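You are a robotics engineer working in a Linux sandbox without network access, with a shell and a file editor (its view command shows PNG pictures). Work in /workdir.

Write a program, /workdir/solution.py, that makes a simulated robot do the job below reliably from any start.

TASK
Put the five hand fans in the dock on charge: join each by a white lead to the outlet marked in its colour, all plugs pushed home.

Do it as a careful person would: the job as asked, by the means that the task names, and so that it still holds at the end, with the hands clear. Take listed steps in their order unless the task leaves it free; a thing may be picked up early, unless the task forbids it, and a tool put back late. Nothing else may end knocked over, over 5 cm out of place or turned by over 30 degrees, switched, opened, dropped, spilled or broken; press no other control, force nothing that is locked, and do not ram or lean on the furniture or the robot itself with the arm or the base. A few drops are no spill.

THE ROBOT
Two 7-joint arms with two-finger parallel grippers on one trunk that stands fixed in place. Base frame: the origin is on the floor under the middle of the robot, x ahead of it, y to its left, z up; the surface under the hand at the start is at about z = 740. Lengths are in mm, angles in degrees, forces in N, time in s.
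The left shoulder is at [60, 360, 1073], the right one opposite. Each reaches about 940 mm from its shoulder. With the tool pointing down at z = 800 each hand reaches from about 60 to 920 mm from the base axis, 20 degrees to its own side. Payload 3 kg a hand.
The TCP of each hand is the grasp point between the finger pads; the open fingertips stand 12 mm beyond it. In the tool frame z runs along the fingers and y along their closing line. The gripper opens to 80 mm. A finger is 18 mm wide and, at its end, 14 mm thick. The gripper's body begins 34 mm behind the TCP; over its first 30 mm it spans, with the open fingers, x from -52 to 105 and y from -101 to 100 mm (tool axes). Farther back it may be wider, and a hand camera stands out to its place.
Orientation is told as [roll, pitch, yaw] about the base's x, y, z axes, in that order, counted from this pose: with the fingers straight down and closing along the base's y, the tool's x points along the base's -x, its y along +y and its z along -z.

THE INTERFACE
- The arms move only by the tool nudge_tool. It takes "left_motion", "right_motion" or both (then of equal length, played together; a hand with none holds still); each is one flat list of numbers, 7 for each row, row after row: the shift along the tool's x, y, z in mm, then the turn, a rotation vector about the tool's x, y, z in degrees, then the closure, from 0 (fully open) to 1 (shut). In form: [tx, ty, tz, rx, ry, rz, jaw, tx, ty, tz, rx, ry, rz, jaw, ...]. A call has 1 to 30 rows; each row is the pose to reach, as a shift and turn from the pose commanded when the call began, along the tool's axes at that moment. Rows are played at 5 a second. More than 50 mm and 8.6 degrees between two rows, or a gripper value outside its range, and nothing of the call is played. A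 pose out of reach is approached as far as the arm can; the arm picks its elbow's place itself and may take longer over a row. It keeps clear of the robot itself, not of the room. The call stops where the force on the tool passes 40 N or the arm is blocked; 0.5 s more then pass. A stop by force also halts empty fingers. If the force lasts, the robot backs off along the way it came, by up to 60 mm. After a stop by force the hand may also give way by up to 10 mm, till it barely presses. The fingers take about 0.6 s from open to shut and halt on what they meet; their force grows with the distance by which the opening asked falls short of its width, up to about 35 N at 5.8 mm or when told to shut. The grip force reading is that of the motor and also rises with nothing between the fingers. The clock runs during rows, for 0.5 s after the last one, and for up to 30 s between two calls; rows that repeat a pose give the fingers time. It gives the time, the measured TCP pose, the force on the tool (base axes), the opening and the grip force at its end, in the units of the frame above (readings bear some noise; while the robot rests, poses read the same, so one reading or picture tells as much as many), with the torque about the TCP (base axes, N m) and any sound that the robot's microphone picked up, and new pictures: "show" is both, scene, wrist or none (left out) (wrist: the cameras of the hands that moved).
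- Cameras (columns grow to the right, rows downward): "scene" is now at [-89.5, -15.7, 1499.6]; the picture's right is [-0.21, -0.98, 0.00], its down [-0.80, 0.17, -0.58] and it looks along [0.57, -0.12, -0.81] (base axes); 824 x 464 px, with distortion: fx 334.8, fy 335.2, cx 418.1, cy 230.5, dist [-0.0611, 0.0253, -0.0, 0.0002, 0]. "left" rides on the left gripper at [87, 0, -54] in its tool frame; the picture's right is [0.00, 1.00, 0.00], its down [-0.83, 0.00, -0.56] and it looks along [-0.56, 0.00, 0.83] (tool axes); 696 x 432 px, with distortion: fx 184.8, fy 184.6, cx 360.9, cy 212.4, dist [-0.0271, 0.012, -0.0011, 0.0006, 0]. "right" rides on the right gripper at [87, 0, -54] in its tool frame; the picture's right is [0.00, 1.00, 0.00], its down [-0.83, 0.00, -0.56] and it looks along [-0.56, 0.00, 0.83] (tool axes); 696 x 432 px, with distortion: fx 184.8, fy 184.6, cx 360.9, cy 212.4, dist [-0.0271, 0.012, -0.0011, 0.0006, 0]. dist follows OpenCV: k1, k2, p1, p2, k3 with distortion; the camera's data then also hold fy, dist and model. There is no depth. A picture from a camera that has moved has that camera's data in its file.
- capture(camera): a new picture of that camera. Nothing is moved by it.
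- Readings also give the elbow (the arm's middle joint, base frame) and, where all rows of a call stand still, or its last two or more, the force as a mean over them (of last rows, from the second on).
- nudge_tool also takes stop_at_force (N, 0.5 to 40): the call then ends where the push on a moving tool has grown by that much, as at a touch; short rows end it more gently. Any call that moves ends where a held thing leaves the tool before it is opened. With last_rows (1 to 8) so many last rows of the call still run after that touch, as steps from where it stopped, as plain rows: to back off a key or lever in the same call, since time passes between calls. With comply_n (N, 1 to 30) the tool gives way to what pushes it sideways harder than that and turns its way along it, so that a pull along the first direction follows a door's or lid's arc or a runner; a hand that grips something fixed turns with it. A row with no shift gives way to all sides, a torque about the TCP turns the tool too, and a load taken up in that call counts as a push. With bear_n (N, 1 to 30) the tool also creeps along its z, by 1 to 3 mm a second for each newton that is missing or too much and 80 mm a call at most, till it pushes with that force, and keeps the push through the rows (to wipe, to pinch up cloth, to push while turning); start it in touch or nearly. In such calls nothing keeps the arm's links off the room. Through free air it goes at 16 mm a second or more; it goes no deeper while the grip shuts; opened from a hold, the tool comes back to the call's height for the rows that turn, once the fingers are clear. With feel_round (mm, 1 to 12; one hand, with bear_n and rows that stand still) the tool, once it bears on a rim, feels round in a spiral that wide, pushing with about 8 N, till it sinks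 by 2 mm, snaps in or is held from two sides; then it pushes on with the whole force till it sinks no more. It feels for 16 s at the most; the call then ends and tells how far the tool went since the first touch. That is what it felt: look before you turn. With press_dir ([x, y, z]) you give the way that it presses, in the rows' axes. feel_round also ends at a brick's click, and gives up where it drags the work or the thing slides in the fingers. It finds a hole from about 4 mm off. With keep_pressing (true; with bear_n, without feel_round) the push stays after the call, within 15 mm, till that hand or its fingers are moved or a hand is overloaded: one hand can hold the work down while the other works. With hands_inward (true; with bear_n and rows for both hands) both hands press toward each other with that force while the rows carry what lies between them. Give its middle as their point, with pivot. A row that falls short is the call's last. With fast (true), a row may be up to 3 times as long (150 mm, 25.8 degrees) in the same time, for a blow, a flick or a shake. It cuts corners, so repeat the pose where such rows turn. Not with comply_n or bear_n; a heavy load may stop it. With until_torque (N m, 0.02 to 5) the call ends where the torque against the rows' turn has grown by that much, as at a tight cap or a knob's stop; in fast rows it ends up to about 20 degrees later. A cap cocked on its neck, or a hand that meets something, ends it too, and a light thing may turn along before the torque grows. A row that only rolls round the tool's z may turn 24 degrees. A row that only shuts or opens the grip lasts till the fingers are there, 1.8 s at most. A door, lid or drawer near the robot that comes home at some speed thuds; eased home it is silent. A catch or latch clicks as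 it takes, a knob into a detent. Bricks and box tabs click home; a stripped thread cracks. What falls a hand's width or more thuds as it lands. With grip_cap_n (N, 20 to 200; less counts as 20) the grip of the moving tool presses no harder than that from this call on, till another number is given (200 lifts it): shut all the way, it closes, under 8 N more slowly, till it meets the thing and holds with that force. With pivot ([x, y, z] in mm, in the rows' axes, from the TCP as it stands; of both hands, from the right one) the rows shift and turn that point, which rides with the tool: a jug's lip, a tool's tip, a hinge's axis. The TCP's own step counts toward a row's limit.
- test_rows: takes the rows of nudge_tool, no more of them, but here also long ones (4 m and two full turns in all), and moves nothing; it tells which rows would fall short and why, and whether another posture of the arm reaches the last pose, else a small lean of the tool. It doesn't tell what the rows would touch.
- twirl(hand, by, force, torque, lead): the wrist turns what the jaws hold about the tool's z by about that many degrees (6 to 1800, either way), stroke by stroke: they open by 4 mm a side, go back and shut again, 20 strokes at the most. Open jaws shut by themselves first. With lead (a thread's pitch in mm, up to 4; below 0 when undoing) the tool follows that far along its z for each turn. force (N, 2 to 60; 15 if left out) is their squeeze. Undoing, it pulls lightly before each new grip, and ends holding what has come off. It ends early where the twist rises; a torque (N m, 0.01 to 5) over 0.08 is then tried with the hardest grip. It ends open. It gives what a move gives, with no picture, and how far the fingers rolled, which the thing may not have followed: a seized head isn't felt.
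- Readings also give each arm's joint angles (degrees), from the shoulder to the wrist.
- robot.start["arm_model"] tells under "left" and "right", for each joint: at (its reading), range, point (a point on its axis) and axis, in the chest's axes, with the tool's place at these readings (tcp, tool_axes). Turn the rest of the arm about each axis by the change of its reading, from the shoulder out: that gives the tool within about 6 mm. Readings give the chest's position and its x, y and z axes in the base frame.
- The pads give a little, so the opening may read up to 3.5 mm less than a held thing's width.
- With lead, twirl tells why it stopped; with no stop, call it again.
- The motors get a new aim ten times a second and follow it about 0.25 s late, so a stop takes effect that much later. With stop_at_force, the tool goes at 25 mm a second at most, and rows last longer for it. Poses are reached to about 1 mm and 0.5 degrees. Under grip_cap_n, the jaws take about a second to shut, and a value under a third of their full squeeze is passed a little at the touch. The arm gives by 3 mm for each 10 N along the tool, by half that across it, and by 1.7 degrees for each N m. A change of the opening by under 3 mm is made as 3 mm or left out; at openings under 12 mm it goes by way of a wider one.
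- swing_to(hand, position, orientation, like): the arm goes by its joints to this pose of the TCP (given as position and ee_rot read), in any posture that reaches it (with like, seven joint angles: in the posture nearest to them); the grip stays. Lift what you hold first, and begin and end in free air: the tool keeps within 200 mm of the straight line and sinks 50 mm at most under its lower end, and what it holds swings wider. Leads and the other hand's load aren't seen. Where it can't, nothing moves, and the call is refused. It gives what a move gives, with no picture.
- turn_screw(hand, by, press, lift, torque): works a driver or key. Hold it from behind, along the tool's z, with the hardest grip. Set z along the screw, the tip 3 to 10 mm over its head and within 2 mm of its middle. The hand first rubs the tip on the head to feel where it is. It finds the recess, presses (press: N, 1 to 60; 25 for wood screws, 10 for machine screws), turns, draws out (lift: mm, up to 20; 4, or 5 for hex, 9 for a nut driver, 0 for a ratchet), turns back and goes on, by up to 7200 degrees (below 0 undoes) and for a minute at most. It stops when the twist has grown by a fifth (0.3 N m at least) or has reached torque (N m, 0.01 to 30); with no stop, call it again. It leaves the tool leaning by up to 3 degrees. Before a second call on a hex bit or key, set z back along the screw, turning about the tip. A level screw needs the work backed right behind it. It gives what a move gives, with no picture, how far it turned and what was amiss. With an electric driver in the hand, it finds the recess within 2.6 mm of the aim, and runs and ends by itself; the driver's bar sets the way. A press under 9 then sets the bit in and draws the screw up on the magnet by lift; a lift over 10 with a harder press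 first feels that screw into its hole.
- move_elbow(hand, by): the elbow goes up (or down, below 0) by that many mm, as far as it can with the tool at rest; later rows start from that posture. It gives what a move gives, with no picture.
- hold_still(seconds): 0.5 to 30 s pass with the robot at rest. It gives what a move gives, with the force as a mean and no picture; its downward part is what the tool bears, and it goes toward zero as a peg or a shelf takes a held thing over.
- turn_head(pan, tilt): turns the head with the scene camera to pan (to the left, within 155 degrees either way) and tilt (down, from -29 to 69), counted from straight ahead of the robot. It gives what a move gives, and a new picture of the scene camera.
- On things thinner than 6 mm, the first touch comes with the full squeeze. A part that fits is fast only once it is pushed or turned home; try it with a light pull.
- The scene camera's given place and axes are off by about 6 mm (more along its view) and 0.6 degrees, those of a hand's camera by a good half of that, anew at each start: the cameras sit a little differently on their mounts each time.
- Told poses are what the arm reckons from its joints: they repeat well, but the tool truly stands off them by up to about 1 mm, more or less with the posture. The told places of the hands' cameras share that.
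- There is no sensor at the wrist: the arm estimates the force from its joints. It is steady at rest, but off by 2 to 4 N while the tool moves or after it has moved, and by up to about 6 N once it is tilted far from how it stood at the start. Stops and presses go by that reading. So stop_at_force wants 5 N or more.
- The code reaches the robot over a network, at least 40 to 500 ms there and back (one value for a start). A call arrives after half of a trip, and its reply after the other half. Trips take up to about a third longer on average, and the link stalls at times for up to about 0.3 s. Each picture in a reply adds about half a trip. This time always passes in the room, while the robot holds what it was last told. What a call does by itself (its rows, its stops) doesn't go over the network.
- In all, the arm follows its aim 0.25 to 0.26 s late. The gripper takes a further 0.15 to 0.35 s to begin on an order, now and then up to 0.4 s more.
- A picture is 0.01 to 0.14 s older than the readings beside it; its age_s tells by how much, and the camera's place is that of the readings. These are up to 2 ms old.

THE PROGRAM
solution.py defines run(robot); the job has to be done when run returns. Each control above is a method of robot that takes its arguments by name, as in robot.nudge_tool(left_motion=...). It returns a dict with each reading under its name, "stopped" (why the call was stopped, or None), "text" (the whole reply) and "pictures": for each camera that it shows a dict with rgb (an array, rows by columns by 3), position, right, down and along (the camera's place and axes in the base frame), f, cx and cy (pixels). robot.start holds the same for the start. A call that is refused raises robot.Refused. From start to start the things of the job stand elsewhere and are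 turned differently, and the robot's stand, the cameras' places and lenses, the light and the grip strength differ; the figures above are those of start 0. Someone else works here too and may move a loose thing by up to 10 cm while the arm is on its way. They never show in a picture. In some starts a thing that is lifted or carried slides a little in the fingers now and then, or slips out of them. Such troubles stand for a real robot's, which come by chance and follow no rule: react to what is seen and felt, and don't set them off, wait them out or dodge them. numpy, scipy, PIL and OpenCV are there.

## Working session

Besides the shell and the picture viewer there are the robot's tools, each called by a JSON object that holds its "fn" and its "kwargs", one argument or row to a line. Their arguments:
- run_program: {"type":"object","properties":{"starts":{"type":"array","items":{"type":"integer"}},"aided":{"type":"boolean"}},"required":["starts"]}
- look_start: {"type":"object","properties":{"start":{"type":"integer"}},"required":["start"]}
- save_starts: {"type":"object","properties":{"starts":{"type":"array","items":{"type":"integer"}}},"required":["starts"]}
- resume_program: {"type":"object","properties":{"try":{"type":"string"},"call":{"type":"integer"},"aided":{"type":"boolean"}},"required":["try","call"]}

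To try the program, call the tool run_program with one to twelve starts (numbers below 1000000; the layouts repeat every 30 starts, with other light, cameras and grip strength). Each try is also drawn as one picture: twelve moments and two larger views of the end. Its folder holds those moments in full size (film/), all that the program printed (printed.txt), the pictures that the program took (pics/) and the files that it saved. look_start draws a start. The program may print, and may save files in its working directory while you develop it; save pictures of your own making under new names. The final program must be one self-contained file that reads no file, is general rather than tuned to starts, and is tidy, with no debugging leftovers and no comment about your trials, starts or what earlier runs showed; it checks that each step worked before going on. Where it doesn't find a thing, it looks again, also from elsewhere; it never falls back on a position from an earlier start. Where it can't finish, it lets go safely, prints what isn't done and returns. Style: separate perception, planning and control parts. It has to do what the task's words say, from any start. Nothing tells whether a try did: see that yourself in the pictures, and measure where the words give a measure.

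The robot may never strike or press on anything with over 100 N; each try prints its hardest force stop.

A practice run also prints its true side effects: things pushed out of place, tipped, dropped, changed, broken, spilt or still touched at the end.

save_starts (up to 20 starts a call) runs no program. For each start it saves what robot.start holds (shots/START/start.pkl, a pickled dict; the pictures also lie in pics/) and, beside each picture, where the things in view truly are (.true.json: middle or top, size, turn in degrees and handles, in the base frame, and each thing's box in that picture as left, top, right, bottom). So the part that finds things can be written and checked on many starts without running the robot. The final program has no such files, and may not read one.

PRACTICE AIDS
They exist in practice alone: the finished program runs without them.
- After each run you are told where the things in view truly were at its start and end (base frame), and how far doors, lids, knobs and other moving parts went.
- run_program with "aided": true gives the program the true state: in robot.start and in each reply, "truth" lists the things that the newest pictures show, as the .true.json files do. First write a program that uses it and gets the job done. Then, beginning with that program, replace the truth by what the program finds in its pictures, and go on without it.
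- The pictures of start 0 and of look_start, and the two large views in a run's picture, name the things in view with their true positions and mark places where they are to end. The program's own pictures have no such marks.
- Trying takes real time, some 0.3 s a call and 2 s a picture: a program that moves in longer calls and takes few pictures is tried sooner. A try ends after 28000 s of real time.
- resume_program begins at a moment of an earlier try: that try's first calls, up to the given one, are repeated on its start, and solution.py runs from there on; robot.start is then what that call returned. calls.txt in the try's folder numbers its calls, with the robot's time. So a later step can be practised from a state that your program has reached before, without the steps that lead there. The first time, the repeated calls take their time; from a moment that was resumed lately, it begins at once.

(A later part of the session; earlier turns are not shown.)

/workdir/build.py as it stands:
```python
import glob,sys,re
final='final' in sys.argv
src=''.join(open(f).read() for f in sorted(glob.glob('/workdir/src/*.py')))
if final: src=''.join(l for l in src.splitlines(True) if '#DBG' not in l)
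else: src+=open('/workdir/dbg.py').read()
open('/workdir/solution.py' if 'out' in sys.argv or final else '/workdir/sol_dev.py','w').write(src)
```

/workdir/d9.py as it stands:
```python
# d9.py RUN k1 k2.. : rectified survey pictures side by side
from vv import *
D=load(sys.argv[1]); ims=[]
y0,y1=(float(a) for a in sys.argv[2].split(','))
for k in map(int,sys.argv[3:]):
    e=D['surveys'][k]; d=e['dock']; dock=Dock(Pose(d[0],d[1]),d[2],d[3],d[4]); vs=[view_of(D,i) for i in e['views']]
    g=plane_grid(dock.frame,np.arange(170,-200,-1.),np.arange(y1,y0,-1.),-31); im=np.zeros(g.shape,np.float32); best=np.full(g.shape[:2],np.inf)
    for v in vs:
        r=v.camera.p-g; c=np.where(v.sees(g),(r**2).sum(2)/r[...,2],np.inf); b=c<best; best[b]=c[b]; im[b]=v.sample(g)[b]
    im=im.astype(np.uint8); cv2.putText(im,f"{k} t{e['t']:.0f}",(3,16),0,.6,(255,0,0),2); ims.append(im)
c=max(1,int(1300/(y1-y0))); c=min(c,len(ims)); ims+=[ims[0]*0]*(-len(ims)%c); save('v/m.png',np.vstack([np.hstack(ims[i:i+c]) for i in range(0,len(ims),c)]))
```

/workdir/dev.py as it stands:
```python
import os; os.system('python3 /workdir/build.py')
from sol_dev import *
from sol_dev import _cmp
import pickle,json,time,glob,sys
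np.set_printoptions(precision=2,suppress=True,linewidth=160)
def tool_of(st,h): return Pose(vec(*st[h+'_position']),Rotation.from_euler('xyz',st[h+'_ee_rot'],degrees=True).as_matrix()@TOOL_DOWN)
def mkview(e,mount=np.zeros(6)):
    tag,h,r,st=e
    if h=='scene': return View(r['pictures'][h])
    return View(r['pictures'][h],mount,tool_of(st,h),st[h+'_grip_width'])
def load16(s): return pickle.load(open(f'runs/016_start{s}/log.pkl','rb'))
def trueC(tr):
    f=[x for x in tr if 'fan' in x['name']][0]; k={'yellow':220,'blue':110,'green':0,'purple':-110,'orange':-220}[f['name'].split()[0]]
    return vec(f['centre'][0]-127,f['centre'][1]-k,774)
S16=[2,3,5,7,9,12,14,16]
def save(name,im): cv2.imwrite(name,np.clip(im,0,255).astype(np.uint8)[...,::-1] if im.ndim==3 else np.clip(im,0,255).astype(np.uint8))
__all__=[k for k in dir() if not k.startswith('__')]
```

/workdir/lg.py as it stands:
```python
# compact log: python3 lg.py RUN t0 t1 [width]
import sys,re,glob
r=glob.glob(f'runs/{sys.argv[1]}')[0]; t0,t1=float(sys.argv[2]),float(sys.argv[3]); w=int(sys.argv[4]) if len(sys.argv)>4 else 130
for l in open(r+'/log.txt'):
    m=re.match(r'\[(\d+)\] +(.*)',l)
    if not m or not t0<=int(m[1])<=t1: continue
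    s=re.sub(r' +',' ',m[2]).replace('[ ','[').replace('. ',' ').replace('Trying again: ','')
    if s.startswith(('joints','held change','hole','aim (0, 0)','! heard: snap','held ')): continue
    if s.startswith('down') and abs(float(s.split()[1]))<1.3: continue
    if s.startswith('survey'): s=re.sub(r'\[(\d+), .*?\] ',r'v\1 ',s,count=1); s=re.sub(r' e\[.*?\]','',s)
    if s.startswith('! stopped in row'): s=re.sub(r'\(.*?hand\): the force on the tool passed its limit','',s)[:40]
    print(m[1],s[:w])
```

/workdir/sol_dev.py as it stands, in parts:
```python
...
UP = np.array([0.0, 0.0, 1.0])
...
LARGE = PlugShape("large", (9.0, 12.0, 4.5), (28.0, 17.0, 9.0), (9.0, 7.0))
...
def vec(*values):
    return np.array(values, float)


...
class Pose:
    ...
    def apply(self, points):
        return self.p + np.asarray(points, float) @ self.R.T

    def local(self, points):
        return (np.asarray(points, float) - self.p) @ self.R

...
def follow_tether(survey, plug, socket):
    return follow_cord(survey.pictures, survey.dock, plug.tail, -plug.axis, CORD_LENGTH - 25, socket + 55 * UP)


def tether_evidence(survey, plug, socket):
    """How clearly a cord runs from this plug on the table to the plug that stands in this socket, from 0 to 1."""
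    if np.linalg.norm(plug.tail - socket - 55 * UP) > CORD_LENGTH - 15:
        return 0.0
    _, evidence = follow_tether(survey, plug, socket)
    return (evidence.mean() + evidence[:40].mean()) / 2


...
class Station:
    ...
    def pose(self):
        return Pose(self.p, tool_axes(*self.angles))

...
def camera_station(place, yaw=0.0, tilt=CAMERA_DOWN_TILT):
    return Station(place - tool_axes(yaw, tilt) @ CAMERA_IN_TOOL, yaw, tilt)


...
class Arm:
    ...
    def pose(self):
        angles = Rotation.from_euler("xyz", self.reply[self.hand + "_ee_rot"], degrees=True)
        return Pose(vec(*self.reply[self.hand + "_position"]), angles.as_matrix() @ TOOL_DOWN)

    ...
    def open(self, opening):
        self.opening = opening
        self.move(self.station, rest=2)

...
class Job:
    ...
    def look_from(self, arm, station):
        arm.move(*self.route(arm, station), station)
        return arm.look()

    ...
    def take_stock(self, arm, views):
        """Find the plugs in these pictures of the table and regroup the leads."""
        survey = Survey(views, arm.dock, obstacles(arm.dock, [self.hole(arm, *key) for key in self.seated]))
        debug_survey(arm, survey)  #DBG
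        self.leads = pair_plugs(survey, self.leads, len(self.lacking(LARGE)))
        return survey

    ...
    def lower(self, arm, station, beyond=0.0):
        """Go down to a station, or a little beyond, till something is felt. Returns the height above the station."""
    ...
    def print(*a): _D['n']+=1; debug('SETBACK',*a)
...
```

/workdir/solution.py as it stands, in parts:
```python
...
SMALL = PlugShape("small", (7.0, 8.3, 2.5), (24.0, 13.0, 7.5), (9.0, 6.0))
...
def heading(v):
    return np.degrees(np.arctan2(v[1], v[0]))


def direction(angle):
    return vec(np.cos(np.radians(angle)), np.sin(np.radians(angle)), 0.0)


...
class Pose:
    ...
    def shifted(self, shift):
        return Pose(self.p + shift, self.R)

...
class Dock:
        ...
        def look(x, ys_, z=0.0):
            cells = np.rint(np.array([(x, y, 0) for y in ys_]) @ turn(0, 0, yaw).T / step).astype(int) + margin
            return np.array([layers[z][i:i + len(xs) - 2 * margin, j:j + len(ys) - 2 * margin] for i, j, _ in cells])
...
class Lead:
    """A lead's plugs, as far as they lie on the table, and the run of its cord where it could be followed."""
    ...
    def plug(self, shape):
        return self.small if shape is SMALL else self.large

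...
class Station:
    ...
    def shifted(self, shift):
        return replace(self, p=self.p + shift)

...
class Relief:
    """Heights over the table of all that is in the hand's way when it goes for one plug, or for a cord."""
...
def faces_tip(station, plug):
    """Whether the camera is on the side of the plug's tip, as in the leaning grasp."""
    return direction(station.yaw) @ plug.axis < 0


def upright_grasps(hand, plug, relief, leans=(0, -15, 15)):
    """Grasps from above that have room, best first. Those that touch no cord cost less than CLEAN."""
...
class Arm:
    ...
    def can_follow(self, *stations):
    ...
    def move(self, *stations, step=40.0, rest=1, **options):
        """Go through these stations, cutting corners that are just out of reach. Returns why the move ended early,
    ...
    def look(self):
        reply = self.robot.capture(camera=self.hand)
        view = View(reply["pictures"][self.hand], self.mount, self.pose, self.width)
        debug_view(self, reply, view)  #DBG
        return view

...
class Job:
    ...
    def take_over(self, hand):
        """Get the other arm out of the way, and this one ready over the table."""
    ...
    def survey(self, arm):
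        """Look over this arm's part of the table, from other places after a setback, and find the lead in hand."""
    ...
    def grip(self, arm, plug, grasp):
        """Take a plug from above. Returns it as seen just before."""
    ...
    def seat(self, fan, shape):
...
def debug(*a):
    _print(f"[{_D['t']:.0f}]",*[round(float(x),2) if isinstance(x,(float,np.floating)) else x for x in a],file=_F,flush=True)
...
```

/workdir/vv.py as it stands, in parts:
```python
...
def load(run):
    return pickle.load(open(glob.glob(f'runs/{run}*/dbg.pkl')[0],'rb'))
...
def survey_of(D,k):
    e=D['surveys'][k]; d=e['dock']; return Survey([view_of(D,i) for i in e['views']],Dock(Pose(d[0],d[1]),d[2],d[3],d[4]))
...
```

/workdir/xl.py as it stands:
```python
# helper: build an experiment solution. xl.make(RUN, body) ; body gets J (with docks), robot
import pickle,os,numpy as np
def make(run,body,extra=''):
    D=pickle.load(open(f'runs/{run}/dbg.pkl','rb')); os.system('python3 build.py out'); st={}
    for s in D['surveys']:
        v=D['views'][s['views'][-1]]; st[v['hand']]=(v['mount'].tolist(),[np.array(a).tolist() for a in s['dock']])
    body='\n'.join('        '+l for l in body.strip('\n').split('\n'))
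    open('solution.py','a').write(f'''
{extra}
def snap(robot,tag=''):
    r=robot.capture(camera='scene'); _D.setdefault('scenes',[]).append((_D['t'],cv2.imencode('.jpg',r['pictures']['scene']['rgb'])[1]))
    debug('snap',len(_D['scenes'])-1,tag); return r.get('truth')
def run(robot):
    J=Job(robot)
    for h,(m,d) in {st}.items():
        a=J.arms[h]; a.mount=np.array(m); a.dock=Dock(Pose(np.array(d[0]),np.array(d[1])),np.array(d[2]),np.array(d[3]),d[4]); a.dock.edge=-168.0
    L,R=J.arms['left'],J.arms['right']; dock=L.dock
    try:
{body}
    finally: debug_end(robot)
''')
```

{"fn": "resume_program", "kwargs": {
  "try": "058_start123",
  "call": 88,
  "aided": true
}}

```text
start 123: the program ran to its end; ended at 198 s after 20 calls; force stops 0; side effects: charging lead3 b is still touched; picture: runs/059_start123/film.png
truly, at the start (base frame, mm): white lead middle [569.0, 341.0, 742.0]; large plug middle [580.0, 231.0, 744.0], turned -164.0 degrees; small plug middle [616.0, 241.0, 744.0], turned -164.0 degrees; white lead middle [506.0, 342.0, 742.0]; large plug middle [501.0, 232.0, 744.0], turned -172.0 degrees; small plug middle [539.0, 237.0, 744.0], turned -172.0 degrees; white lead middle [509.0, 6.0, 742.0]; large plug middle [496.0, 117.0, 744.0], turned -3.0 degrees; small plug middle [534.0, 115.0, 744.0], turned -3.0 degrees; white lead middle [618.0, -271.0, 742.0]; large plug middle [582.0, -166.0, 744.0], turned 9.0 degrees; small plug middle [619.0, -160.0, 744.0], turned 9.0 degrees; white lead middle [463.0, -270.0, 742.0]; large plug middle [504.0, -167.0, 744.0], turned -32.0 degrees; small plug middle [537.0, -187.0, 744.0], turned -32.0 degrees; yellow hand fan middle [747.0, 260.0, 769.0], turned -90.0 degrees
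truly, at the end (base frame, mm): white lead middle [569.0, 341.0, 742.0]; large plug middle [580.0, 231.0, 744.0], turned -164.0 degrees; small plug middle [616.0, 241.0, 744.0], turned -164.0 degrees; white lead middle [506.0, 342.0, 742.0]; large plug middle [501.0, 232.0, 744.0], turned -172.0 degrees; small plug middle [539.0, 237.0, 744.0], turned -172.0 degrees; white lead middle [695.0, 13.0, 791.0]; large plug middle [528.0, 9.0, 753.0], turned -176.0 degrees; small plug middle [736.0, 39.0, 823.0], turned 91.0 degrees; white lead middle [618.0, -271.0, 742.0]; large plug middle [582.0, -166.0, 744.0], turned 9.0 degrees; small plug middle [619.0, -160.0, 744.0], turned 9.0 degrees; white lead middle [463.0, -270.0, 742.0]; large plug middle [504.0, -167.0, 744.0], turned -32.0 degrees; small plug middle [537.0, -187.0, 744.0], turned -32.0 degrees; green hand fan middle [747.0, 39.0, 769.0], turned -90.0 degrees
```

```bash
cd /workdir; grep -v snap runs/059_start123/log.txt | cut -c1-220; python3 vv.py 059_start123 3 1.2 160,60,540,380 0 2 3 4 5 6
```

```text
[0] pushed 0 [727.7  39.7 805.6] [ 2.5 -1.3 -2.3] [('small', [738.0, 40.0, 798.0], 2), ('green', [747.0, 40.0, 770.0], 0), ('green', [747.0, 40.0, 770.0], 0)]
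[186] up1.5 1 [727.9  39.  807.2] [ 2.8 -2.6 -2.4] [('small', [738.0, 39.0, 800.0], 2), ('green', [747.0, 39.0, 771.0], 1), ('green', [747.0, 39.0, 771.0], 1)]
[187] up3 2 [727.8  39.2 809.2] [ 3.1 -2.6 -3. ] [('small', [738.0, 39.0, 802.0], 2), ('green', [746.0, 39.0, 773.0], 2), ('green', [746.0, 39.0, 773.0], 2)]
[189] up5 3 [727.9  39.2 810.9] [ 2.7 -2.1 -2.8] [('small', [738.0, 39.0, 804.0], 2), ('green', [746.0, 39.0, 774.0], 3), ('green', [746.0, 39.0, 774.0], 2)]
[191] aside 4 [725.8  39.4 812. ] [ 1.6 -2.4 -1.3] [('small', [736.0, 40.0, 804.0], 2), ('green', [746.0, 39.0, 769.0], 0), ('green', [746.0, 39.0, 769.0], 0)]
[194] second 5 [725.8  39.6 805.3] [ 1.3 -2.8 -1.7] [('small', [736.0, 40.0, 798.0], 1), ('green', [746.0, 40.0, 769.0], 0), ('green', [746.0, 40.0, 769.0], 0)]
[198] up 6 [725.6  38.8 830.5] [ 1.6 -2.5 -1.3] [('small', [736.0, 39.0, 823.0], 1), ('green', [747.0, 39.0, 769.0], 0)]
```

View /workdir/v/m.png

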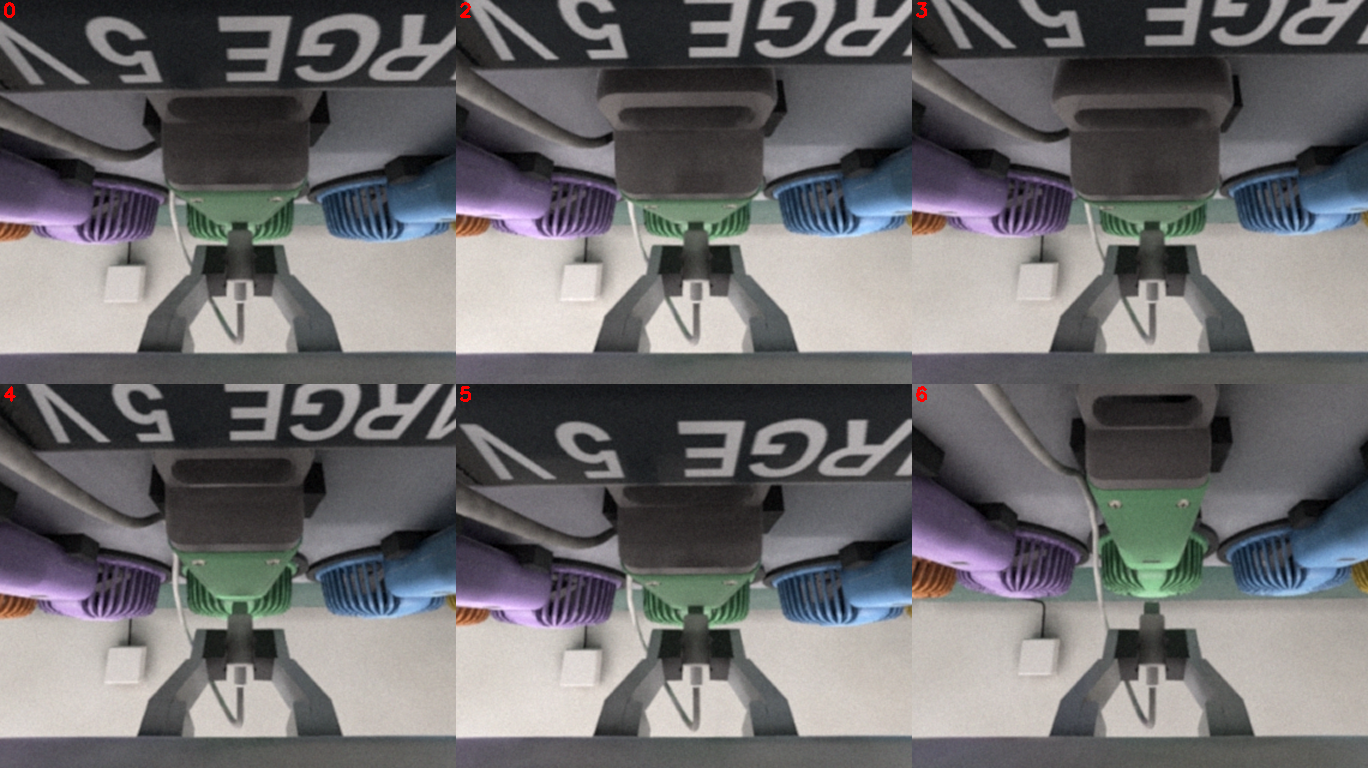

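```bash
cd /workdir
cat > d33.py <<'EOF'
from vv import *
import matplotlib; matplotlib.use('Agg'); import matplotlib.pyplot as plt
cases=[a.split(':') for a in sys.argv[1:]]
fig,ax=plt.subplots(2,len(cases),figsize=(3.2*len(cases),7))
for n,(run,fan,ks) in enumerate(cases):
    D=load(run)
    for k in map(int,ks.split(',')):
        s=survey_of(D,k); so=s.dock.sockets[int(fan)]
        c=[p for p in s.plugs if p.shape is LARGE and np.linalg.norm(p.tail-so)<330]
        p=max(c,key=lambda p:tether_evidence(s,p,so)); cord,ev=follow_tether(s,p,so)
        q=s.dock.frame.local(np.vstack([so+33*UP,so+45*UP,cord[::-1],p.tail,p.pose.p]))-s.dock.frame.local(so)
        q2=ndimage.gaussian_filter1d(q,1.5,axis=0,mode='nearest'); T=np.diff(q2,axis=0); T/=np.linalg.norm(T,axis=1)[:,None]; w=vec(0,1,0); t0=UP
        for t in list(T)+[s.dock.frame.R.T@p.axis]:
            a=np.cross(t0,t); w=Rotation.from_rotvec(a/(np.linalg.norm(a)+1e-9)*np.arccos(np.clip(t0@t,-1,1))).apply(w); t0=t
        psi=np.degrees(np.arctan2(-w[2],w@np.cross(t0,UP)))
        print(run,k,'roll',round(p.roll),'psi',round(psi),'ev',ev.mean().round(2),flush=True)
        ax[0,n].plot(-q[:,1],q[:,0],label=f'{k} r{p.roll:.0f} {psi:.0f}'); ax[1,n].plot(q[:,0],q[:,2])
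    ax[0,n].legend(fontsize=7); ax[0,n].set_aspect('equal'); ax[1,n].set_aspect('equal'); ax[0,n].set_title(run)
plt.tight_layout(); plt.savefig('v/m.png',dpi=90)
EOF
python3 -c "import matplotlib" 2>&1; python3 lg.py 058_start132 1020 1506 120 | grep -E "survey|carry|caged" | cut -c1-110 | head -40
```

```text
Traceback (most recent call last):
  File "<string>", line 1, in <module>
    import matplotlib
ModuleNotFoundError: No module named 'matplotlib'
1021 survey 14 v121 5 plugs; l[440 -59 749.] h113 r90 p-0 s0.80 tilt90
1021 carry large 0.0 [439.9 -59 756.1] [-67.2 0 0 ] [428.1 -210.1 744.9] 60.0
1064 caged 128 l[427 -212 749.] h-135 r90 p0 s0.81 e[0.6 -0.4 -0.5] tilt90
1086 survey 15 v129 5 plugs; l[427 -212 749.] h-134 r90 p-0 s0.78 tilt90
1086 carry large 0.0 [427.4 -212.1 756.1] [45.8 0 0 ] [438.2 -60.1 744.9] -105.0
1129 caged 136 l[440 -59 749.] h108 r90 p0 s0.79 e[0.7 -0.4 -0.2] tilt90
1151 survey 16 v137 5 plugs; l[441 -58 749.] h110 r90 p-0 s0.79 tilt89
1151 carry large 0.0 [441.3 -58.2 756.1] [-69.5 0 0 ] [428 -240.1 744.9] 75.0
1199 caged 144 l[425 -243 749.] h-128 r90 p0 s0.79 e[0.3 -1.4 -0.5] tilt90
1220 survey 17 v145 5 plugs; l[425 -243 749.] h-127 r90 p-0 s0.80 tilt90
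1220 carry large 0.0 [425 -243.2 756.1] [53 0 0.] [428.1 -150.1 744.9] 30.0
1265 caged 152 l[431 -146 749.] h-153 r90 p-0 s0.86 e[0.3 -1.4 -0.6] tilt90
1287 survey 18 v153 5 plugs; l[428 -148 752.] h-152 r89 p-12 s0.74 tilt74
1287 carry large 0.0 [428.4 -147.7 758.9] [27.9 0 0 ] [428.1 -210.1 744.9] 60.0
1328 caged 160 l[430 -208 749.] h-127 r90 p0 s0.80 e[0.5 -1.4 -0.5] tilt90
1350 survey 19 v161 5 plugs; l[430 -208 749.] h-127 r90 p-0 s0.82 tilt90
1350 carry large 0.0 [430.1 -208.4 756.1] [53.5 0 0 ] [438.2 -60.1 744.9] -105.0
1394 caged 168 None
1416 survey 20 v169 5 plugs; 
1416 carry large 0.0 [434 -66.8 753.6] [-63.9 0 0 ] [428.1 -180.1 744.9] 45.0
1458 caged 176 l[427 -183 745.] h-135 r0 p0 s0.75 e[-0.2 -0.2 0.1] tilt93
```

```bash
cd /workdir && cat > d33.py <<'EOF'
from vv import *
cases=[a.split(':') for a in sys.argv[1:]]
W=330; im=np.full((640,W*len(cases),3),255,np.uint8); cols=[(255,0,0),(0,160,0),(0,0,255),(200,120,0),(160,0,160),(0,160,160)]
for n,(run,fan,ks) in enumerate(cases):
    D=load(run); cv2.putText(im,run,(n*W+3,14),0,.5,(0,0,0),1)
    for m,k in enumerate(map(int,ks.split(','))):
        s=survey_of(D,k); so=s.dock.sockets[int(fan)]
        c=[p for p in s.plugs if p.shape is LARGE and np.linalg.norm(p.tail-so)<330]
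        if not c: continue
        p=max(c,key=lambda p:tether_evidence(s,p,so)); cord,ev=follow_tether(s,p,so)
        q=s.dock.frame.local(np.vstack([so+33*UP,so+40*UP,cord[::-1],p.tail,p.pose.p]))-s.dock.frame.local(so)
        q2=ndimage.gaussian_filter1d(q,1.5,axis=0,mode='nearest'); T=np.diff(q2,axis=0); T/=np.linalg.norm(T,axis=1)[:,None]; w=vec(0,1,0); t0=UP
        for t in list(T)+[s.dock.frame.R.T@p.axis]:
            a=np.cross(t0,t); w=Rotation.from_rotvec(a/(np.linalg.norm(a)+1e-9)*np.arccos(np.clip(t0@t,-1,1))).apply(w); t0=t
        psi=np.degrees(np.arctan2(-w[2],w@np.cross(t0,UP)))
        print(run,k,'roll',round(p.roll),'psi',round(psi),'ev',ev.mean().round(2),flush=True)
        cv2.polylines(im,[np.column_stack([n*W+W/2-q[:,1],110-q[:,0]]).astype(np.int32)],False,cols[m],1)
        cv2.polylines(im,[np.column_stack([n*W+270+q[:,0]*.9,580-q[:,2]*.9]).astype(np.int32)],False,cols[m],1)
        cv2.putText(im,f'{k} r{p.roll:.0f} psi{psi:.0f}',(n*W+3,30+14*m),0,.45,cols[m],1)
save('v/m.png',im)
EOF
timeout 550 python3 d33.py 058_start126:3:7,8,9,10 058_start127:2:6,7,8,9 058_start131:4:20,21,22,23 058_start132:3:11,12,14,20
```

```text
058_start126 7 roll 90 psi 91 ev 0.56
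058_start126 8 roll 90 psi -159 ev 0.7
058_start126 9 roll 90 psi -164 ev 0.55
058_start126 10 roll 90 psi -162 ev 0.62
058_start127 6 roll 90 psi 87 ev 0.62
058_start127 7 roll 82 psi -27 ev 0.71
058_start127 8 roll 90 psi 61 ev 0.75
058_start127 9 roll 90 psi 14 ev 0.73
058_start131 20 roll 90 psi 84 ev 0.37
058_start131 21 roll 90 psi -57 ev 0.63
058_start131 22 roll 90 psi -155 ev 0.63
058_start131 23 roll 90 psi -58 ev 0.65
058_start132 11 roll 90 psi -171 ev 0.54
058_start132 12 roll 90 psi 158 ev 0.6
058_start132 14 roll 90 psi -56 ev 0.69
058_start132 20 roll 0 psi -63 ev 0.69
```

View /workdir/v/m.png

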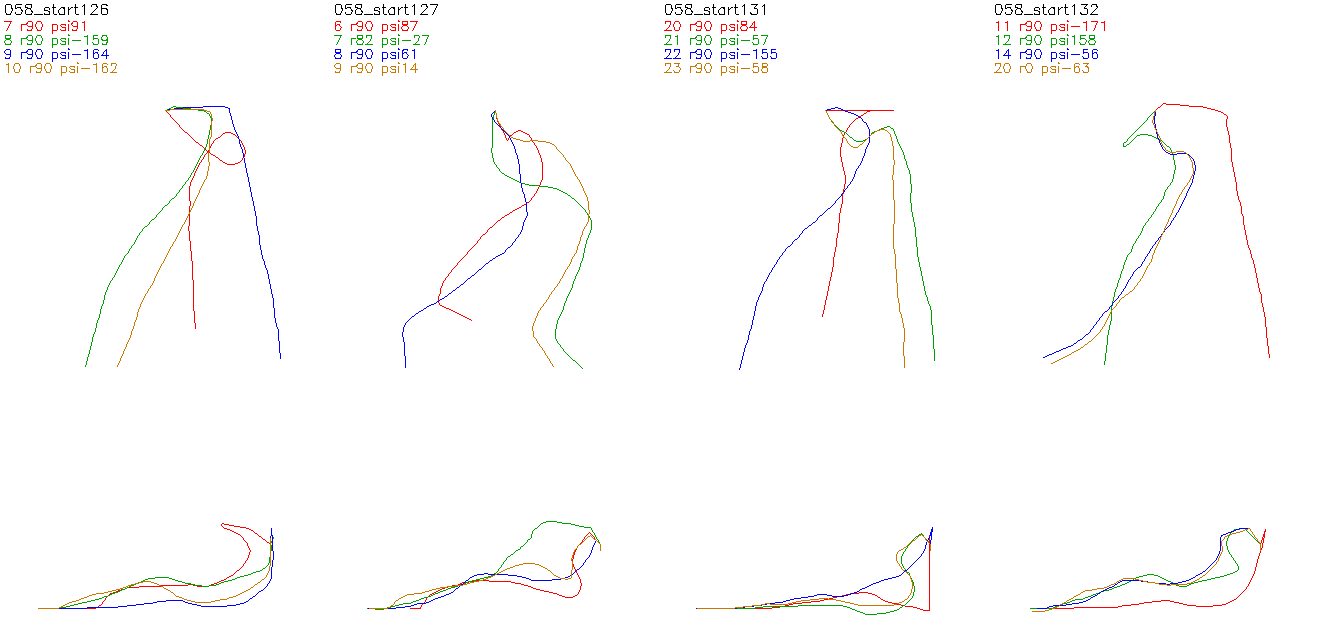

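```bash
cd /workdir && ls runs/058_start126/film | head -20; grep -E "after|final" runs/058_start126/log.txt | head -12; grep -E "after|final" runs/058_start131/log.txt | tail -4; grep -E "after|final" runs/058_start127/log.txt | head -8;  grep -E "after|final" runs/058_start132/log.txt | head -8; python3 vv.py 058_start126 2 1.3 100,40,600,390 69 166 167 168
```

```text
00_0s.png
01_48s.png
02_127s.png
03_210s.png
04_329s.png
05_516s.png
06_839s.png
07_1034s.png
08_1274s.png
09_1572s.png
10_1936s.png
11_2342s.png
[265] after 34
[354] after 43
[434] after 51
[525] after 60
[634] after 69
[1572] after 181
[1618]    ! stopped in row 1 (left hand): the force on the tool passed its limit at 40 N (the readings are from after the stop); the commanded pose is now the mea
[1637] after 187
[1707] after 193
[1781] after 201
[1903] after 210
[1974] after 218
[1649] after 152
[1782] after 166
[2439] after 243
[2458] final 248
[458] after 51
[1371] after 155
[1500] after 170
[1588] after 178
[1748] after 195
[1845] after 204
[1931] after 213
[2088] after 227
[190] after 26
[276] after 35
[364] after 43
[518] after 58
[611] after 67
[710] after 83
[815]    ! stopped in row 4 (right hand): the force on the tool passed its limit at 40 N (the readings are from after the stop); the commanded pose is now the me
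[1501]    ! heard: snap | stopped in row 12 (left hand): the force on the tool passed its limit at 40 N (the readings are from after the stop); the commanded pose
```

```bash
cd /workdir && python3 -c "
import cv2,numpy as np
ims=[cv2.imread(f'runs/058_start126/film/{n}.png') for n in ('06_839s','07_1034s','08_1274s','11_2342s')]
print(ims[0].shape)
h,w=ims[0].shape[:2]
cv2.imwrite('v/m.png',np.vstack([np.hstack([cv2.resize(i,(690,int(690*h/w)),interpolation=cv2.INTER_AREA) for i in ims[k:k+2]]) for k in (0,2)]))"; python3 - <<'EOF'
import os
os.system("cd /workdir && cp v/m.png v/m2.png && python3 vv.py 058_start126 2 1.3 100,40,600,390 69 219 221 223")
EOF
```

```text
(400, 640, 3)
```

View /workdir/v/m.png

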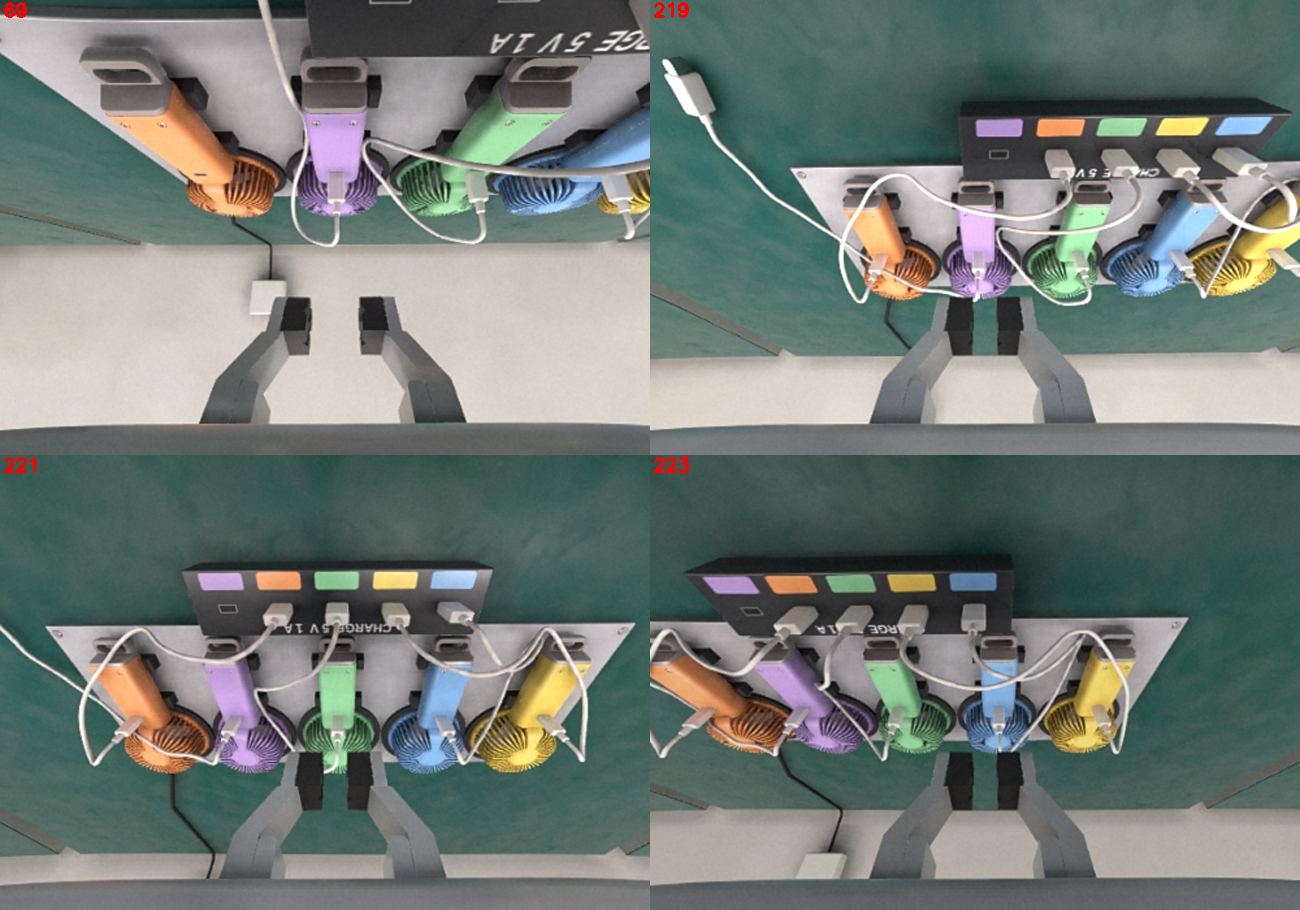

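```bash
cd /workdir && cat > st9.py <<'EOF'
import glob,re,sys,numpy as np
seqs=[]
for d in sorted(glob.glob('runs/05[5-9]_*')+glob.glob('runs/06*')):
    try: L=open(d+'/log.txt').read().splitlines()
    except: continue
    teth=False; s=''
    for l in L:
        w=l.split()
        if len(w)<2: continue
        if w[1]=='FAN':
            if s: seqs.append((d[5:],s))
            s=''; teth=False
        if w[1]=='leads': teth='*[- ' in l
        if not teth: continue
        if w[1]=='leaning':
            r=float(w[-3]); s+='E' if r>60 else 'f' if r<15 else 'm'
        if w[1]=='carry': s+='c'
        if w[1]=='haul': s+='H'
        if w[1]=='scrape': s+='s'
        if w[1]=='transfer': s+='!'
        if w[1]=='SETBACK': s+='x'
    if s: seqs.append((d[5:],s))
from collections import Counter
for k,v in Counter(s for _,s in seqs).most_common(): print(v,k,[a[-3:] for a,b in seqs if b==k][:3] if v<3 else '')
EOF
python3 st9.py; grep -n -E " (65[0-9]|70[5-9]|71[0-2])\.[0-9]" runs/058_start126/calls.txt | head -20
```

```text
26 fc! 
24 Ecfc! 
20 Ec! 
12 f! 
3 xHfc! 
2 EHf! ['t56', 't86']
2 Ecf! ['t57', 't73']
2 EHfsfsfsf! ['116', 't77']
2 EcEc! ['123', '132']
1 f!xx ['t30']
1 fsfcxfsfsfcxf!xfc! ['t56']
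1 fsfsfsfHf! ['t56']
1 fxEc! ['t57']
1 xHxfHfcfcfcfcfc! ['t45']
1 x ['t86']
1 fHf! ['t86']
1 EHEHEHEcf!xEcxEcEHf! ['t86']
1 fsfsfsfcxfsfsfc! ['116']
1 fsxfsxfsxHfsfsfsfHf! ['t77']
1 fsfsfsfHf!xx ['t77']
1 xxxxHxH ['123']
1 xxxxx ['123']
1 fcxf! ['124']
1 fcxfc! ['125']
1 EcEcEcfc! ['125']
1 EcEcEcEcEcEcEcEcEcEcEcEcEcEc ['126']
1 EHEHf! ['126']
1 EcEHxHf! ['126']
1 EcEcEcEcEcEcEcEcEcEcEcEcEcEcx ['127']
1 xEc! ['127']
1 EcEcEcfcEcEcEcxHEHfc! ['127']
1 Ecfcxfc! ['128']
1 fHfsfsfsfHf! ['128']
1 xHEcEc! ['131']
1 xEcfc! ['131']
1 EcEcEcEcEcEcEcxEcEcEc! ['131']
1 xHEcxEcxEcEcEcEcEcEcEcEcEcfc! ['132']
1 EcxEcEcxf! ['132']
330:330 650.2 s nudge_tool
331:331 650.5 s capture
332:332 652.9 s nudge_tool
333:333 653.1 s capture
359:359 706.3 s nudge_tool
360:360 706.5 s capture
361:361 708.9 s nudge_tool
362:362 709.2 s capture
```

```bash
cd /workdir && cat > x7.py <<'EOF'
import xl,sys
run,fan,seated,hand,par=sys.argv[1],int(sys.argv[2]),sys.argv[3],sys.argv[4],eval(sys.argv[5])
xl.make(run,f'''
fan={fan}; par={par}; J.seated={{(SMALL if s[0]=='S' else LARGE,int(s[1])) for s in "{seated}".split(',')}}
arm=J.working=J.arms['{hand}']; J.lead=Lead(socket=arm.dock.sockets[fan]); J.leads=[J.lead]
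for k in range(par.get('n',1)):
    S=J.survey(J.take_over('{hand}')); plug=J.lead.large; debug('state',plug.roll,heading(plug.axis))
    if not plug.on_edge: break
    g=[g for g in upright_grasps(arm.hand,plug,Relief(S,J.leads,plug),(par['t0'],)) if faces_tip(g.station,plug)][0]
    seen=J.grip(arm,plug,g); s=arm.station; back=direction(s.yaw)
    tip=arm.pose.local(seen.pose.p+seen.axis*LARGE.length/2)
    def at(tilt,b,h,roll=0):
        st=replace(s,tilt=tilt,roll=roll); return replace(st,p=vec(*(s.pose.apply(tip)+b*back)[:2],dock.table+h)-st.pose.R@tip)
    way=[at(s.tilt,0,par['h']),at(par['t1'],par['b']/2,par['h']),at(par['t1'],par['b'],par['h']/2+5),at(par['t1'],par['b'],par['low'],par['roll'])]
    debug('reach',arm.can_follow(*way))
    arm.move(*way[:2],step=12); snap(robot); arm.move(*way[2:],step=8); snap(robot); debug('v',arm.look().no)
    arm.taken_at=None; arm.open(par.get('open',30)); debug('v',arm.look().no); arm.move(arm.station.shifted(40*UP),step=12); snap(robot); debug('v',arm.look().no)
if par.get('go'): debug('seat',J.seat(fan,LARGE))
else: S=J.survey(J.take_over('{hand}')); plug=J.lead.large; debug('state',plug.roll,heading(plug.axis))
''')
EOF
python3 x7.py 058_start126 3 S2,L2,S1,L1,S3 right "dict(t0=-32,t1=25,h=70,b=40,low=7,roll=15)"; tail -22 solution.py | head -8
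```

```text
    J=Job(robot)
    for h,(m,d) in {'right': ([2.4983162117683775, -1.783927085062641, -3.119195567359709, -0.3717299566800936, -0.07281674540747542, 0.413294702778809], [[469.6422108730064, 40.07164791112011, 773.8396935758633], [[0.9999999992724833, 3.814490176237906e-05, 0.0], [-3.814490176237906e-05, 0.9999999992724833, 0.0], [0.0, 0.0, 1.0]], [[469.64564391416496, 130.0716478456436, 774.1396935758632], [469.64392739358567, 85.07164787838187, 774.1396935758632], [469.6422108730064, 40.07164791112011, 774.1396935758632], [469.6404943524271, -4.928352056141641, 774.1396935758632], [469.6387778318478, -49.92835202340339, 774.1396935758632]], [[586.7035094002093, 260.24921518735636, 780.3259596363199], [586.7340473394639, 150.1192538069049, 780.2547714893027], [586.7578530829888, 40.099982733830224, 779.9698753098355], [586.4002665787644, -69.93113876728764, 780.1968411295704], [586.5505812634569, -180.0482266713734, 780.1411404913251]], [1, 0, 2, 4, 3]]), 'left': ([3.4891420785839493, -2.005301868057036, 2.4687852124505327, -0.02605398119936475, -0.4036746451742672, -0.1523230156954429], [[470.3430884222902, 40.23600848542698, 774.3615925266192], [[0.9999994840344408, 0.0010158399736010558, 0.0], [-0.0010158399736010558, 0.9999994840344408, 0.0], [0.0, 0.0, 1.0]], [[470.4345140199143, 130.23596204852666, 774.6615925266192], [470.3888012211022, 85.23598526697683, 774.6615925266192], [470.3430884222902, 40.23600848542698, 774.6615925266192], [470.29737562347816, -4.7639682961228615, 774.6615925266192], [470.2516628246661, -49.7639450776727, 774.6615925266192]], [[587.4950316653486, 260.17421092312384, 780.7105752207759], [587.4432923003101, 150.13127306827522, 780.5192839624208], [587.493675179171, 40.05771445533245, 780.3940142626976], [587.3669096416265, -70.26350981593356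, 780.4820137841642], [587.2505117672181, -180.11349398907515, 780.7994236893534]], [1, 0, 2, 4, 3]])}.items():
        a=J.arms[h]; a.mount=np.array(m); a.dock=Dock(Pose(np.array(d[0]),np.array(d[1])),np.array(d[2]),np.array(d[3]),d[4]); a.dock.edge=-168.0
    L,R=J.arms['left'],J.arms['right']; dock=L.dock
    try:
        fan=3; par={'t0': -32, 't1': 25, 'h': 70, 'b': 40, 'low': 7, 'roll': 15}; J.seated={(SMALL if s[0]=='S' else LARGE,int(s[1])) for s in "S2,L2,S1,L1,S3".split(',')}
        arm=J.working=J.arms['right']; J.lead=Lead(socket=arm.dock.sockets[fan]); J.leads=[J.lead]
        for k in range(par.get('n',1)):
```

{"fn": "resume_program", "kwargs": {
  "try": "058_start126",
  "call": 362,
  "aided": true
}}

```text
start 126: the program crashed; ended at 779 s after 41 calls; force stops 0; side effects: none; picture: runs/060_start126/film.png
truly, at the start (base frame, mm): white lead middle [433.0, 317.0, 742.0]; large plug middle [421.0, 207.0, 744.0], turned -176.0 degrees; small plug middle [459.0, 209.0, 744.0], turned -176.0 degrees; white lead middle [325.0, 308.0, 742.0]; large plug middle [335.0, 198.0, 744.0], turned -165.0 degrees; small plug middle [372.0, 207.0, 744.0], turned -165.0 degrees; white lead middle [347.0, -8.0, 742.0]; large plug middle [351.0, 103.0, 744.0], turned -12.0 degrees; small plug middle [388.0, 95.0, 744.0], turned -12.0 degrees; white lead middle [414.0, -222.0, 742.0]; large plug middle [392.0, -113.0, 744.0], turned 1.0 degrees; small plug middle [430.0, -112.0, 744.0], turned 1.0 degrees; white lead middle [324.0, -283.0, 742.0]; large plug middle [336.0, -173.0, 744.0], turned -16.0 degrees; small plug middle [373.0, -183.0, 744.0], turned -16.0 degrees; orange hand fan middle [597.0, -180.0, 769.0], turned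 -90.0 degrees
truly, at the end (base frame, mm): white lead middle [433.0, 317.0, 742.0]; large plug middle [421.0, 207.0, 744.0], turned -176.0 degrees; small plug middle [459.0, 209.0, 744.0], turned -176.0 degrees; white lead middle [534.0, 188.0, 798.0]; large plug middle [469.0, 131.0, 788.0], turned 90.0 degrees; small plug middle [588.0, 150.0, 794.0], turned 92.0 degrees; white lead middle [566.0, -1.0, 802.0]; large plug middle [470.0, 40.0, 788.0], turned 90.0 degrees; small plug middle [587.0, 39.0, 794.0], turned 89.0 degrees; white lead middle [413.0, -222.0, 742.0]; large plug middle [392.0, -112.0, 744.0], turned -1.0 degrees; small plug middle [430.0, -112.0, 744.0], turned 1.0 degrees; white lead middle [512.0, -85.0, 780.0]; large plug middle [357.0, -4.0, 753.0], turned 141.0 degrees; small plug middle [587.0, -71.0, 794.0], turned 90.0 degrees; orange hand fan middle [597.0, -180.0, 769.0], turned -90.0 degrees
Traceback (most recent call last):
  File "solution.py", line 2553, in run
    else: S=J.survey(J.take_over('right')); plug=J.lead.large; debug('state',plug.roll,heading(plug.axis))
                                                                             ^^^^^^^^^
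AttributeError: 'NoneType' object has no attribute 'roll'
```

```bash
cd /workdir; cut -c1-200 runs/060_start126/log.txt; cat sc.py
```

```text
[725] survey 0 [0, 1, 2, 3, 4] 5 plugs; l[329.  10. 749.] h164 r90 p-0 s0.69 e[0.4 0.2 0.1] tilt87
[725]   tether [ -78. -153.] 0.36
[725]   tether [-140.  -30.] 0.79
[725]   lane [  12.3 -103.5    6.2] 0.91
[725]   leads *[- -140,-30 d51] [-11,168 -49,165 d21c] [-39,-151 -77,-152 d22c]
[725] state 89.93 164.44
[737] close 5 l[330.  10. 749.] h166 r90 p-0 s0.80 e[ 1.2  0.2 -0.1] tilt87
[742] down -1.08 [ 0.1  0.3 -1.5]
[744] grip 8.4
[744] reach True
[748] snap 0 
[751] snap 1 
[751] v 6
[754] v 7
[756] snap 2 
[756] v 8
[778] survey 1 [9, 10, 11, 12, 13] 5 plugs; l[356.  -5. 749.] h-37 r90 p0 s0.56 e[ 0.2  4.2 -1. ] tilt71
[778]   tether [ -78. -153.] 0.37
[778]   tether [-113.  -45.] 0.08
[778]   leads [-11,167 -49,165 d12c] [-39,-151 -77,-153 d14c] *[- - d60]
# sc.py RUN cols scale crop ids: logged scene pictures
from vv import *
D=load(sys.argv[1]); cols=int(sys.argv[2]); sc=float(sys.argv[3]); x0,y0,x1,y1=map(int,sys.argv[4].split(',')); ims=[]
for i in map(int,sys.argv[5:]):
    t,j=D['scenes'][i]; im=cv2.resize(cv2.imdecode(j,1)[y0:y1,x0:x1],None,fx=sc,fy=sc,interpolation=cv2.INTER_CUBIC); cv2.putText(im,f"{i} t{t:.0f}",(3,16),0,.6,(255,0,0),2); ims.append(im)
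ims+=[ims[0]*0]*(-len(ims)%cols); save('v/m.png',np.vstack([np.hstack(ims[i:i+cols]) for i in range(0,len(ims),cols)]))
```

```bash
cd /workdir && python3 sc.py 060_start126 3 1.6 270,130,550,400 0 1 2 && cp v/m.png v/a.png && python3 vv.py 060_start126 3 1.12 160,60,560,390 6 7 8 && cp v/m.png v/b.png && python3 d9.py 060_start126 -300,148 0 1 && python3 -c "
import cv2,numpy as np
I=[cv2.imread(f'v/{n}.png') for n in 'abm']; W=max(i.shape[1] for i in I)
cv2.imwrite('v/m.png',np.vstack([np.pad(i,((0,0),(0,W-i.shape[1]),(0,0))) for i in I]))"
```

```text
(no output)
```

View /workdir/v/m.png

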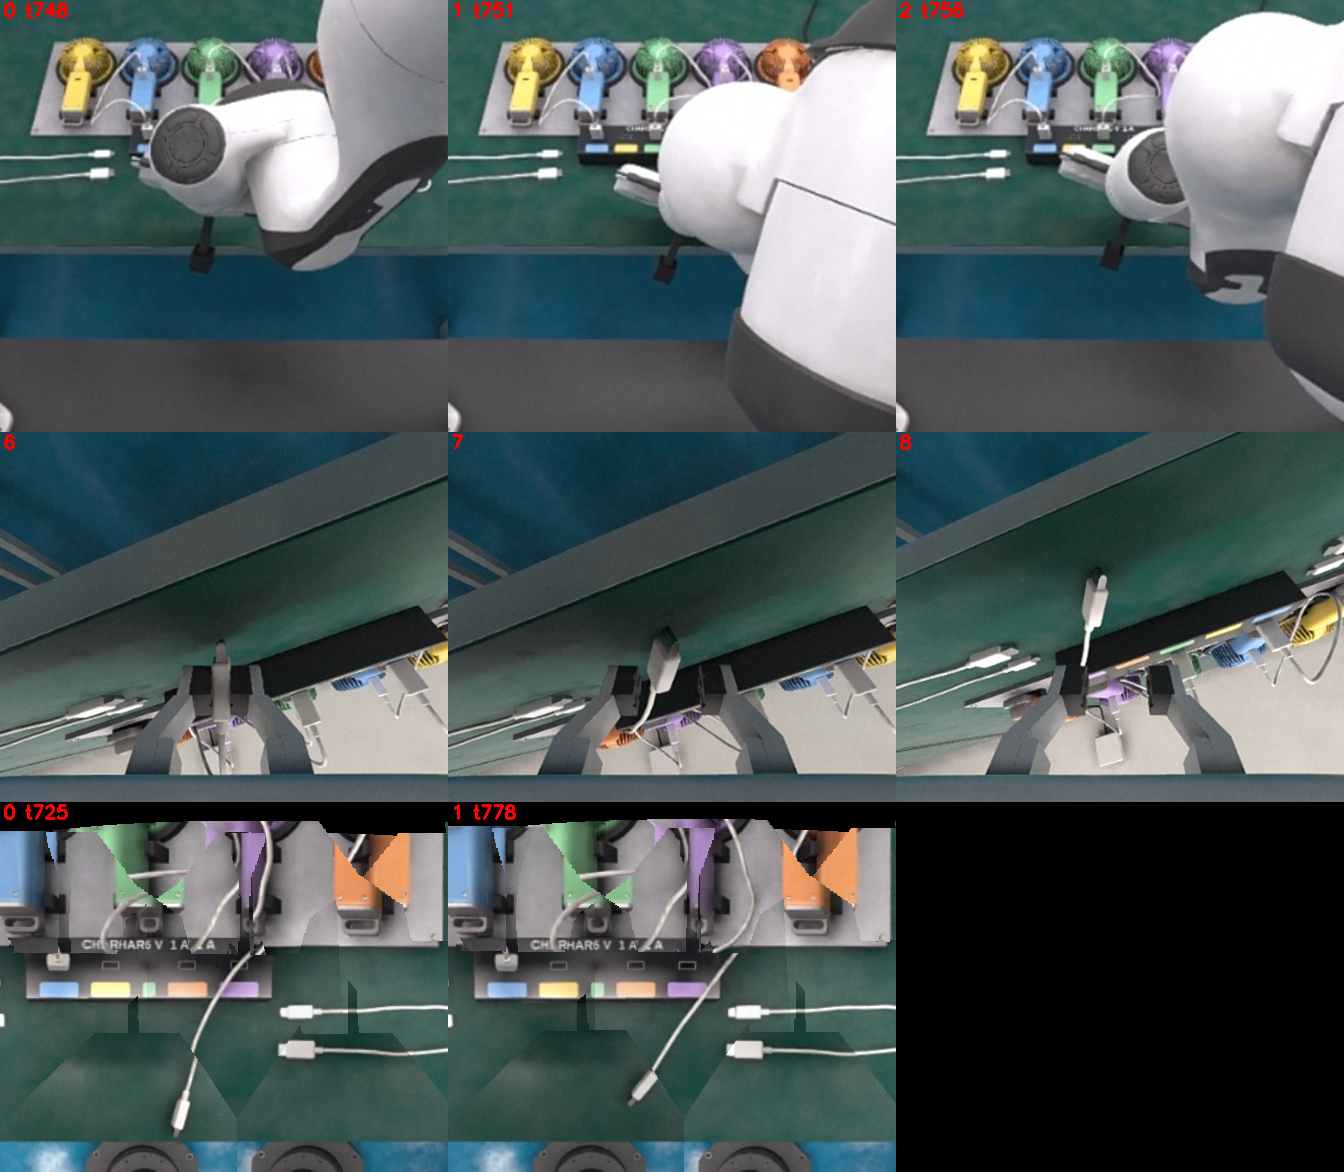

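```bash
cd /workdir; cat > x8.py <<'EOF'
import xl,sys
run,fan,seated,hand,par=sys.argv[1],int(sys.argv[2]),sys.argv[3],sys.argv[4],eval(sys.argv[5])
xl.make(run,f'''
fan={fan}; pars={par}; J.seated={{(SMALL if s[0]=='S' else LARGE,int(s[1])) for s in "{seated}".split(',')}}
arm=J.working=J.arms['{hand}']; J.lead=Lead(socket=arm.dock.sockets[fan]); J.leads=[J.lead]
S=J.survey(J.take_over('{hand}')); plug=J.lead.large
for par in pars:
    debug('state',plug.roll,heading(plug.axis),plug.pitch,par)
    if not plug.on_edge: break
    g=[g for g in upright_grasps(arm.hand,plug,Relief(S,J.leads,plug),(0,)) if faces_tip(g.station,plug)][0]
    seen=J.grip(arm,plug,g); s=arm.station
    mid=arm.pose.local(seen.pose.p)
    def at(h,roll):
        st=replace(s,roll=roll); return replace(st,p=vec(*s.pose.apply(mid)[:2],dock.table+h)-st.pose.R@mid)
    for big in (par['big'],.8*par['big'],.6*par['big'],par['end']):
        way=[at(60,0),at(120,.4*big),at(120,big),at(120,big),at(70,par['end']),at(par['low']+8,par['end'])]
        if arm.can_follow(*way): break
    debug('roll',big)
    arm.move(*way,step=12); J.lower(arm,at(par['low'],par['end'])); arm.move(arm.station.shifted(2*UP)); debug('v',arm.look().no)
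    arm.taken_at=None; arm.move(arm.station.shifted(par.get('up',0)*UP)); arm.open(par.get('open',20)); debug('v',arm.look().no); arm.move(arm.station.shifted(40*UP),step=12); debug('v',arm.look().no)
    arm.move(replace(arm.station,roll=0).shifted(60*UP))
    views=[J.look_from(arm,camera_station(seen.pose.p+d,dock.yaw)) for d in ((0,-50,170),(0,50,170))]
    S=J.take_stock(arm,views); plug=min([p for p in S.plugs if p.shape is LARGE],key=lambda p:np.linalg.norm(p.pose.p-seen.pose.p))
debug('state',plug.roll,heading(plug.axis),plug.pitch)
''')
EOF
python3 x8.py 058_start126 3 S2,L2,S1,L1,S3 right "[dict(big=85,end=20,low=12),dict(big=-85,end=-20,low=12)]"
```

```text
(no output)
```

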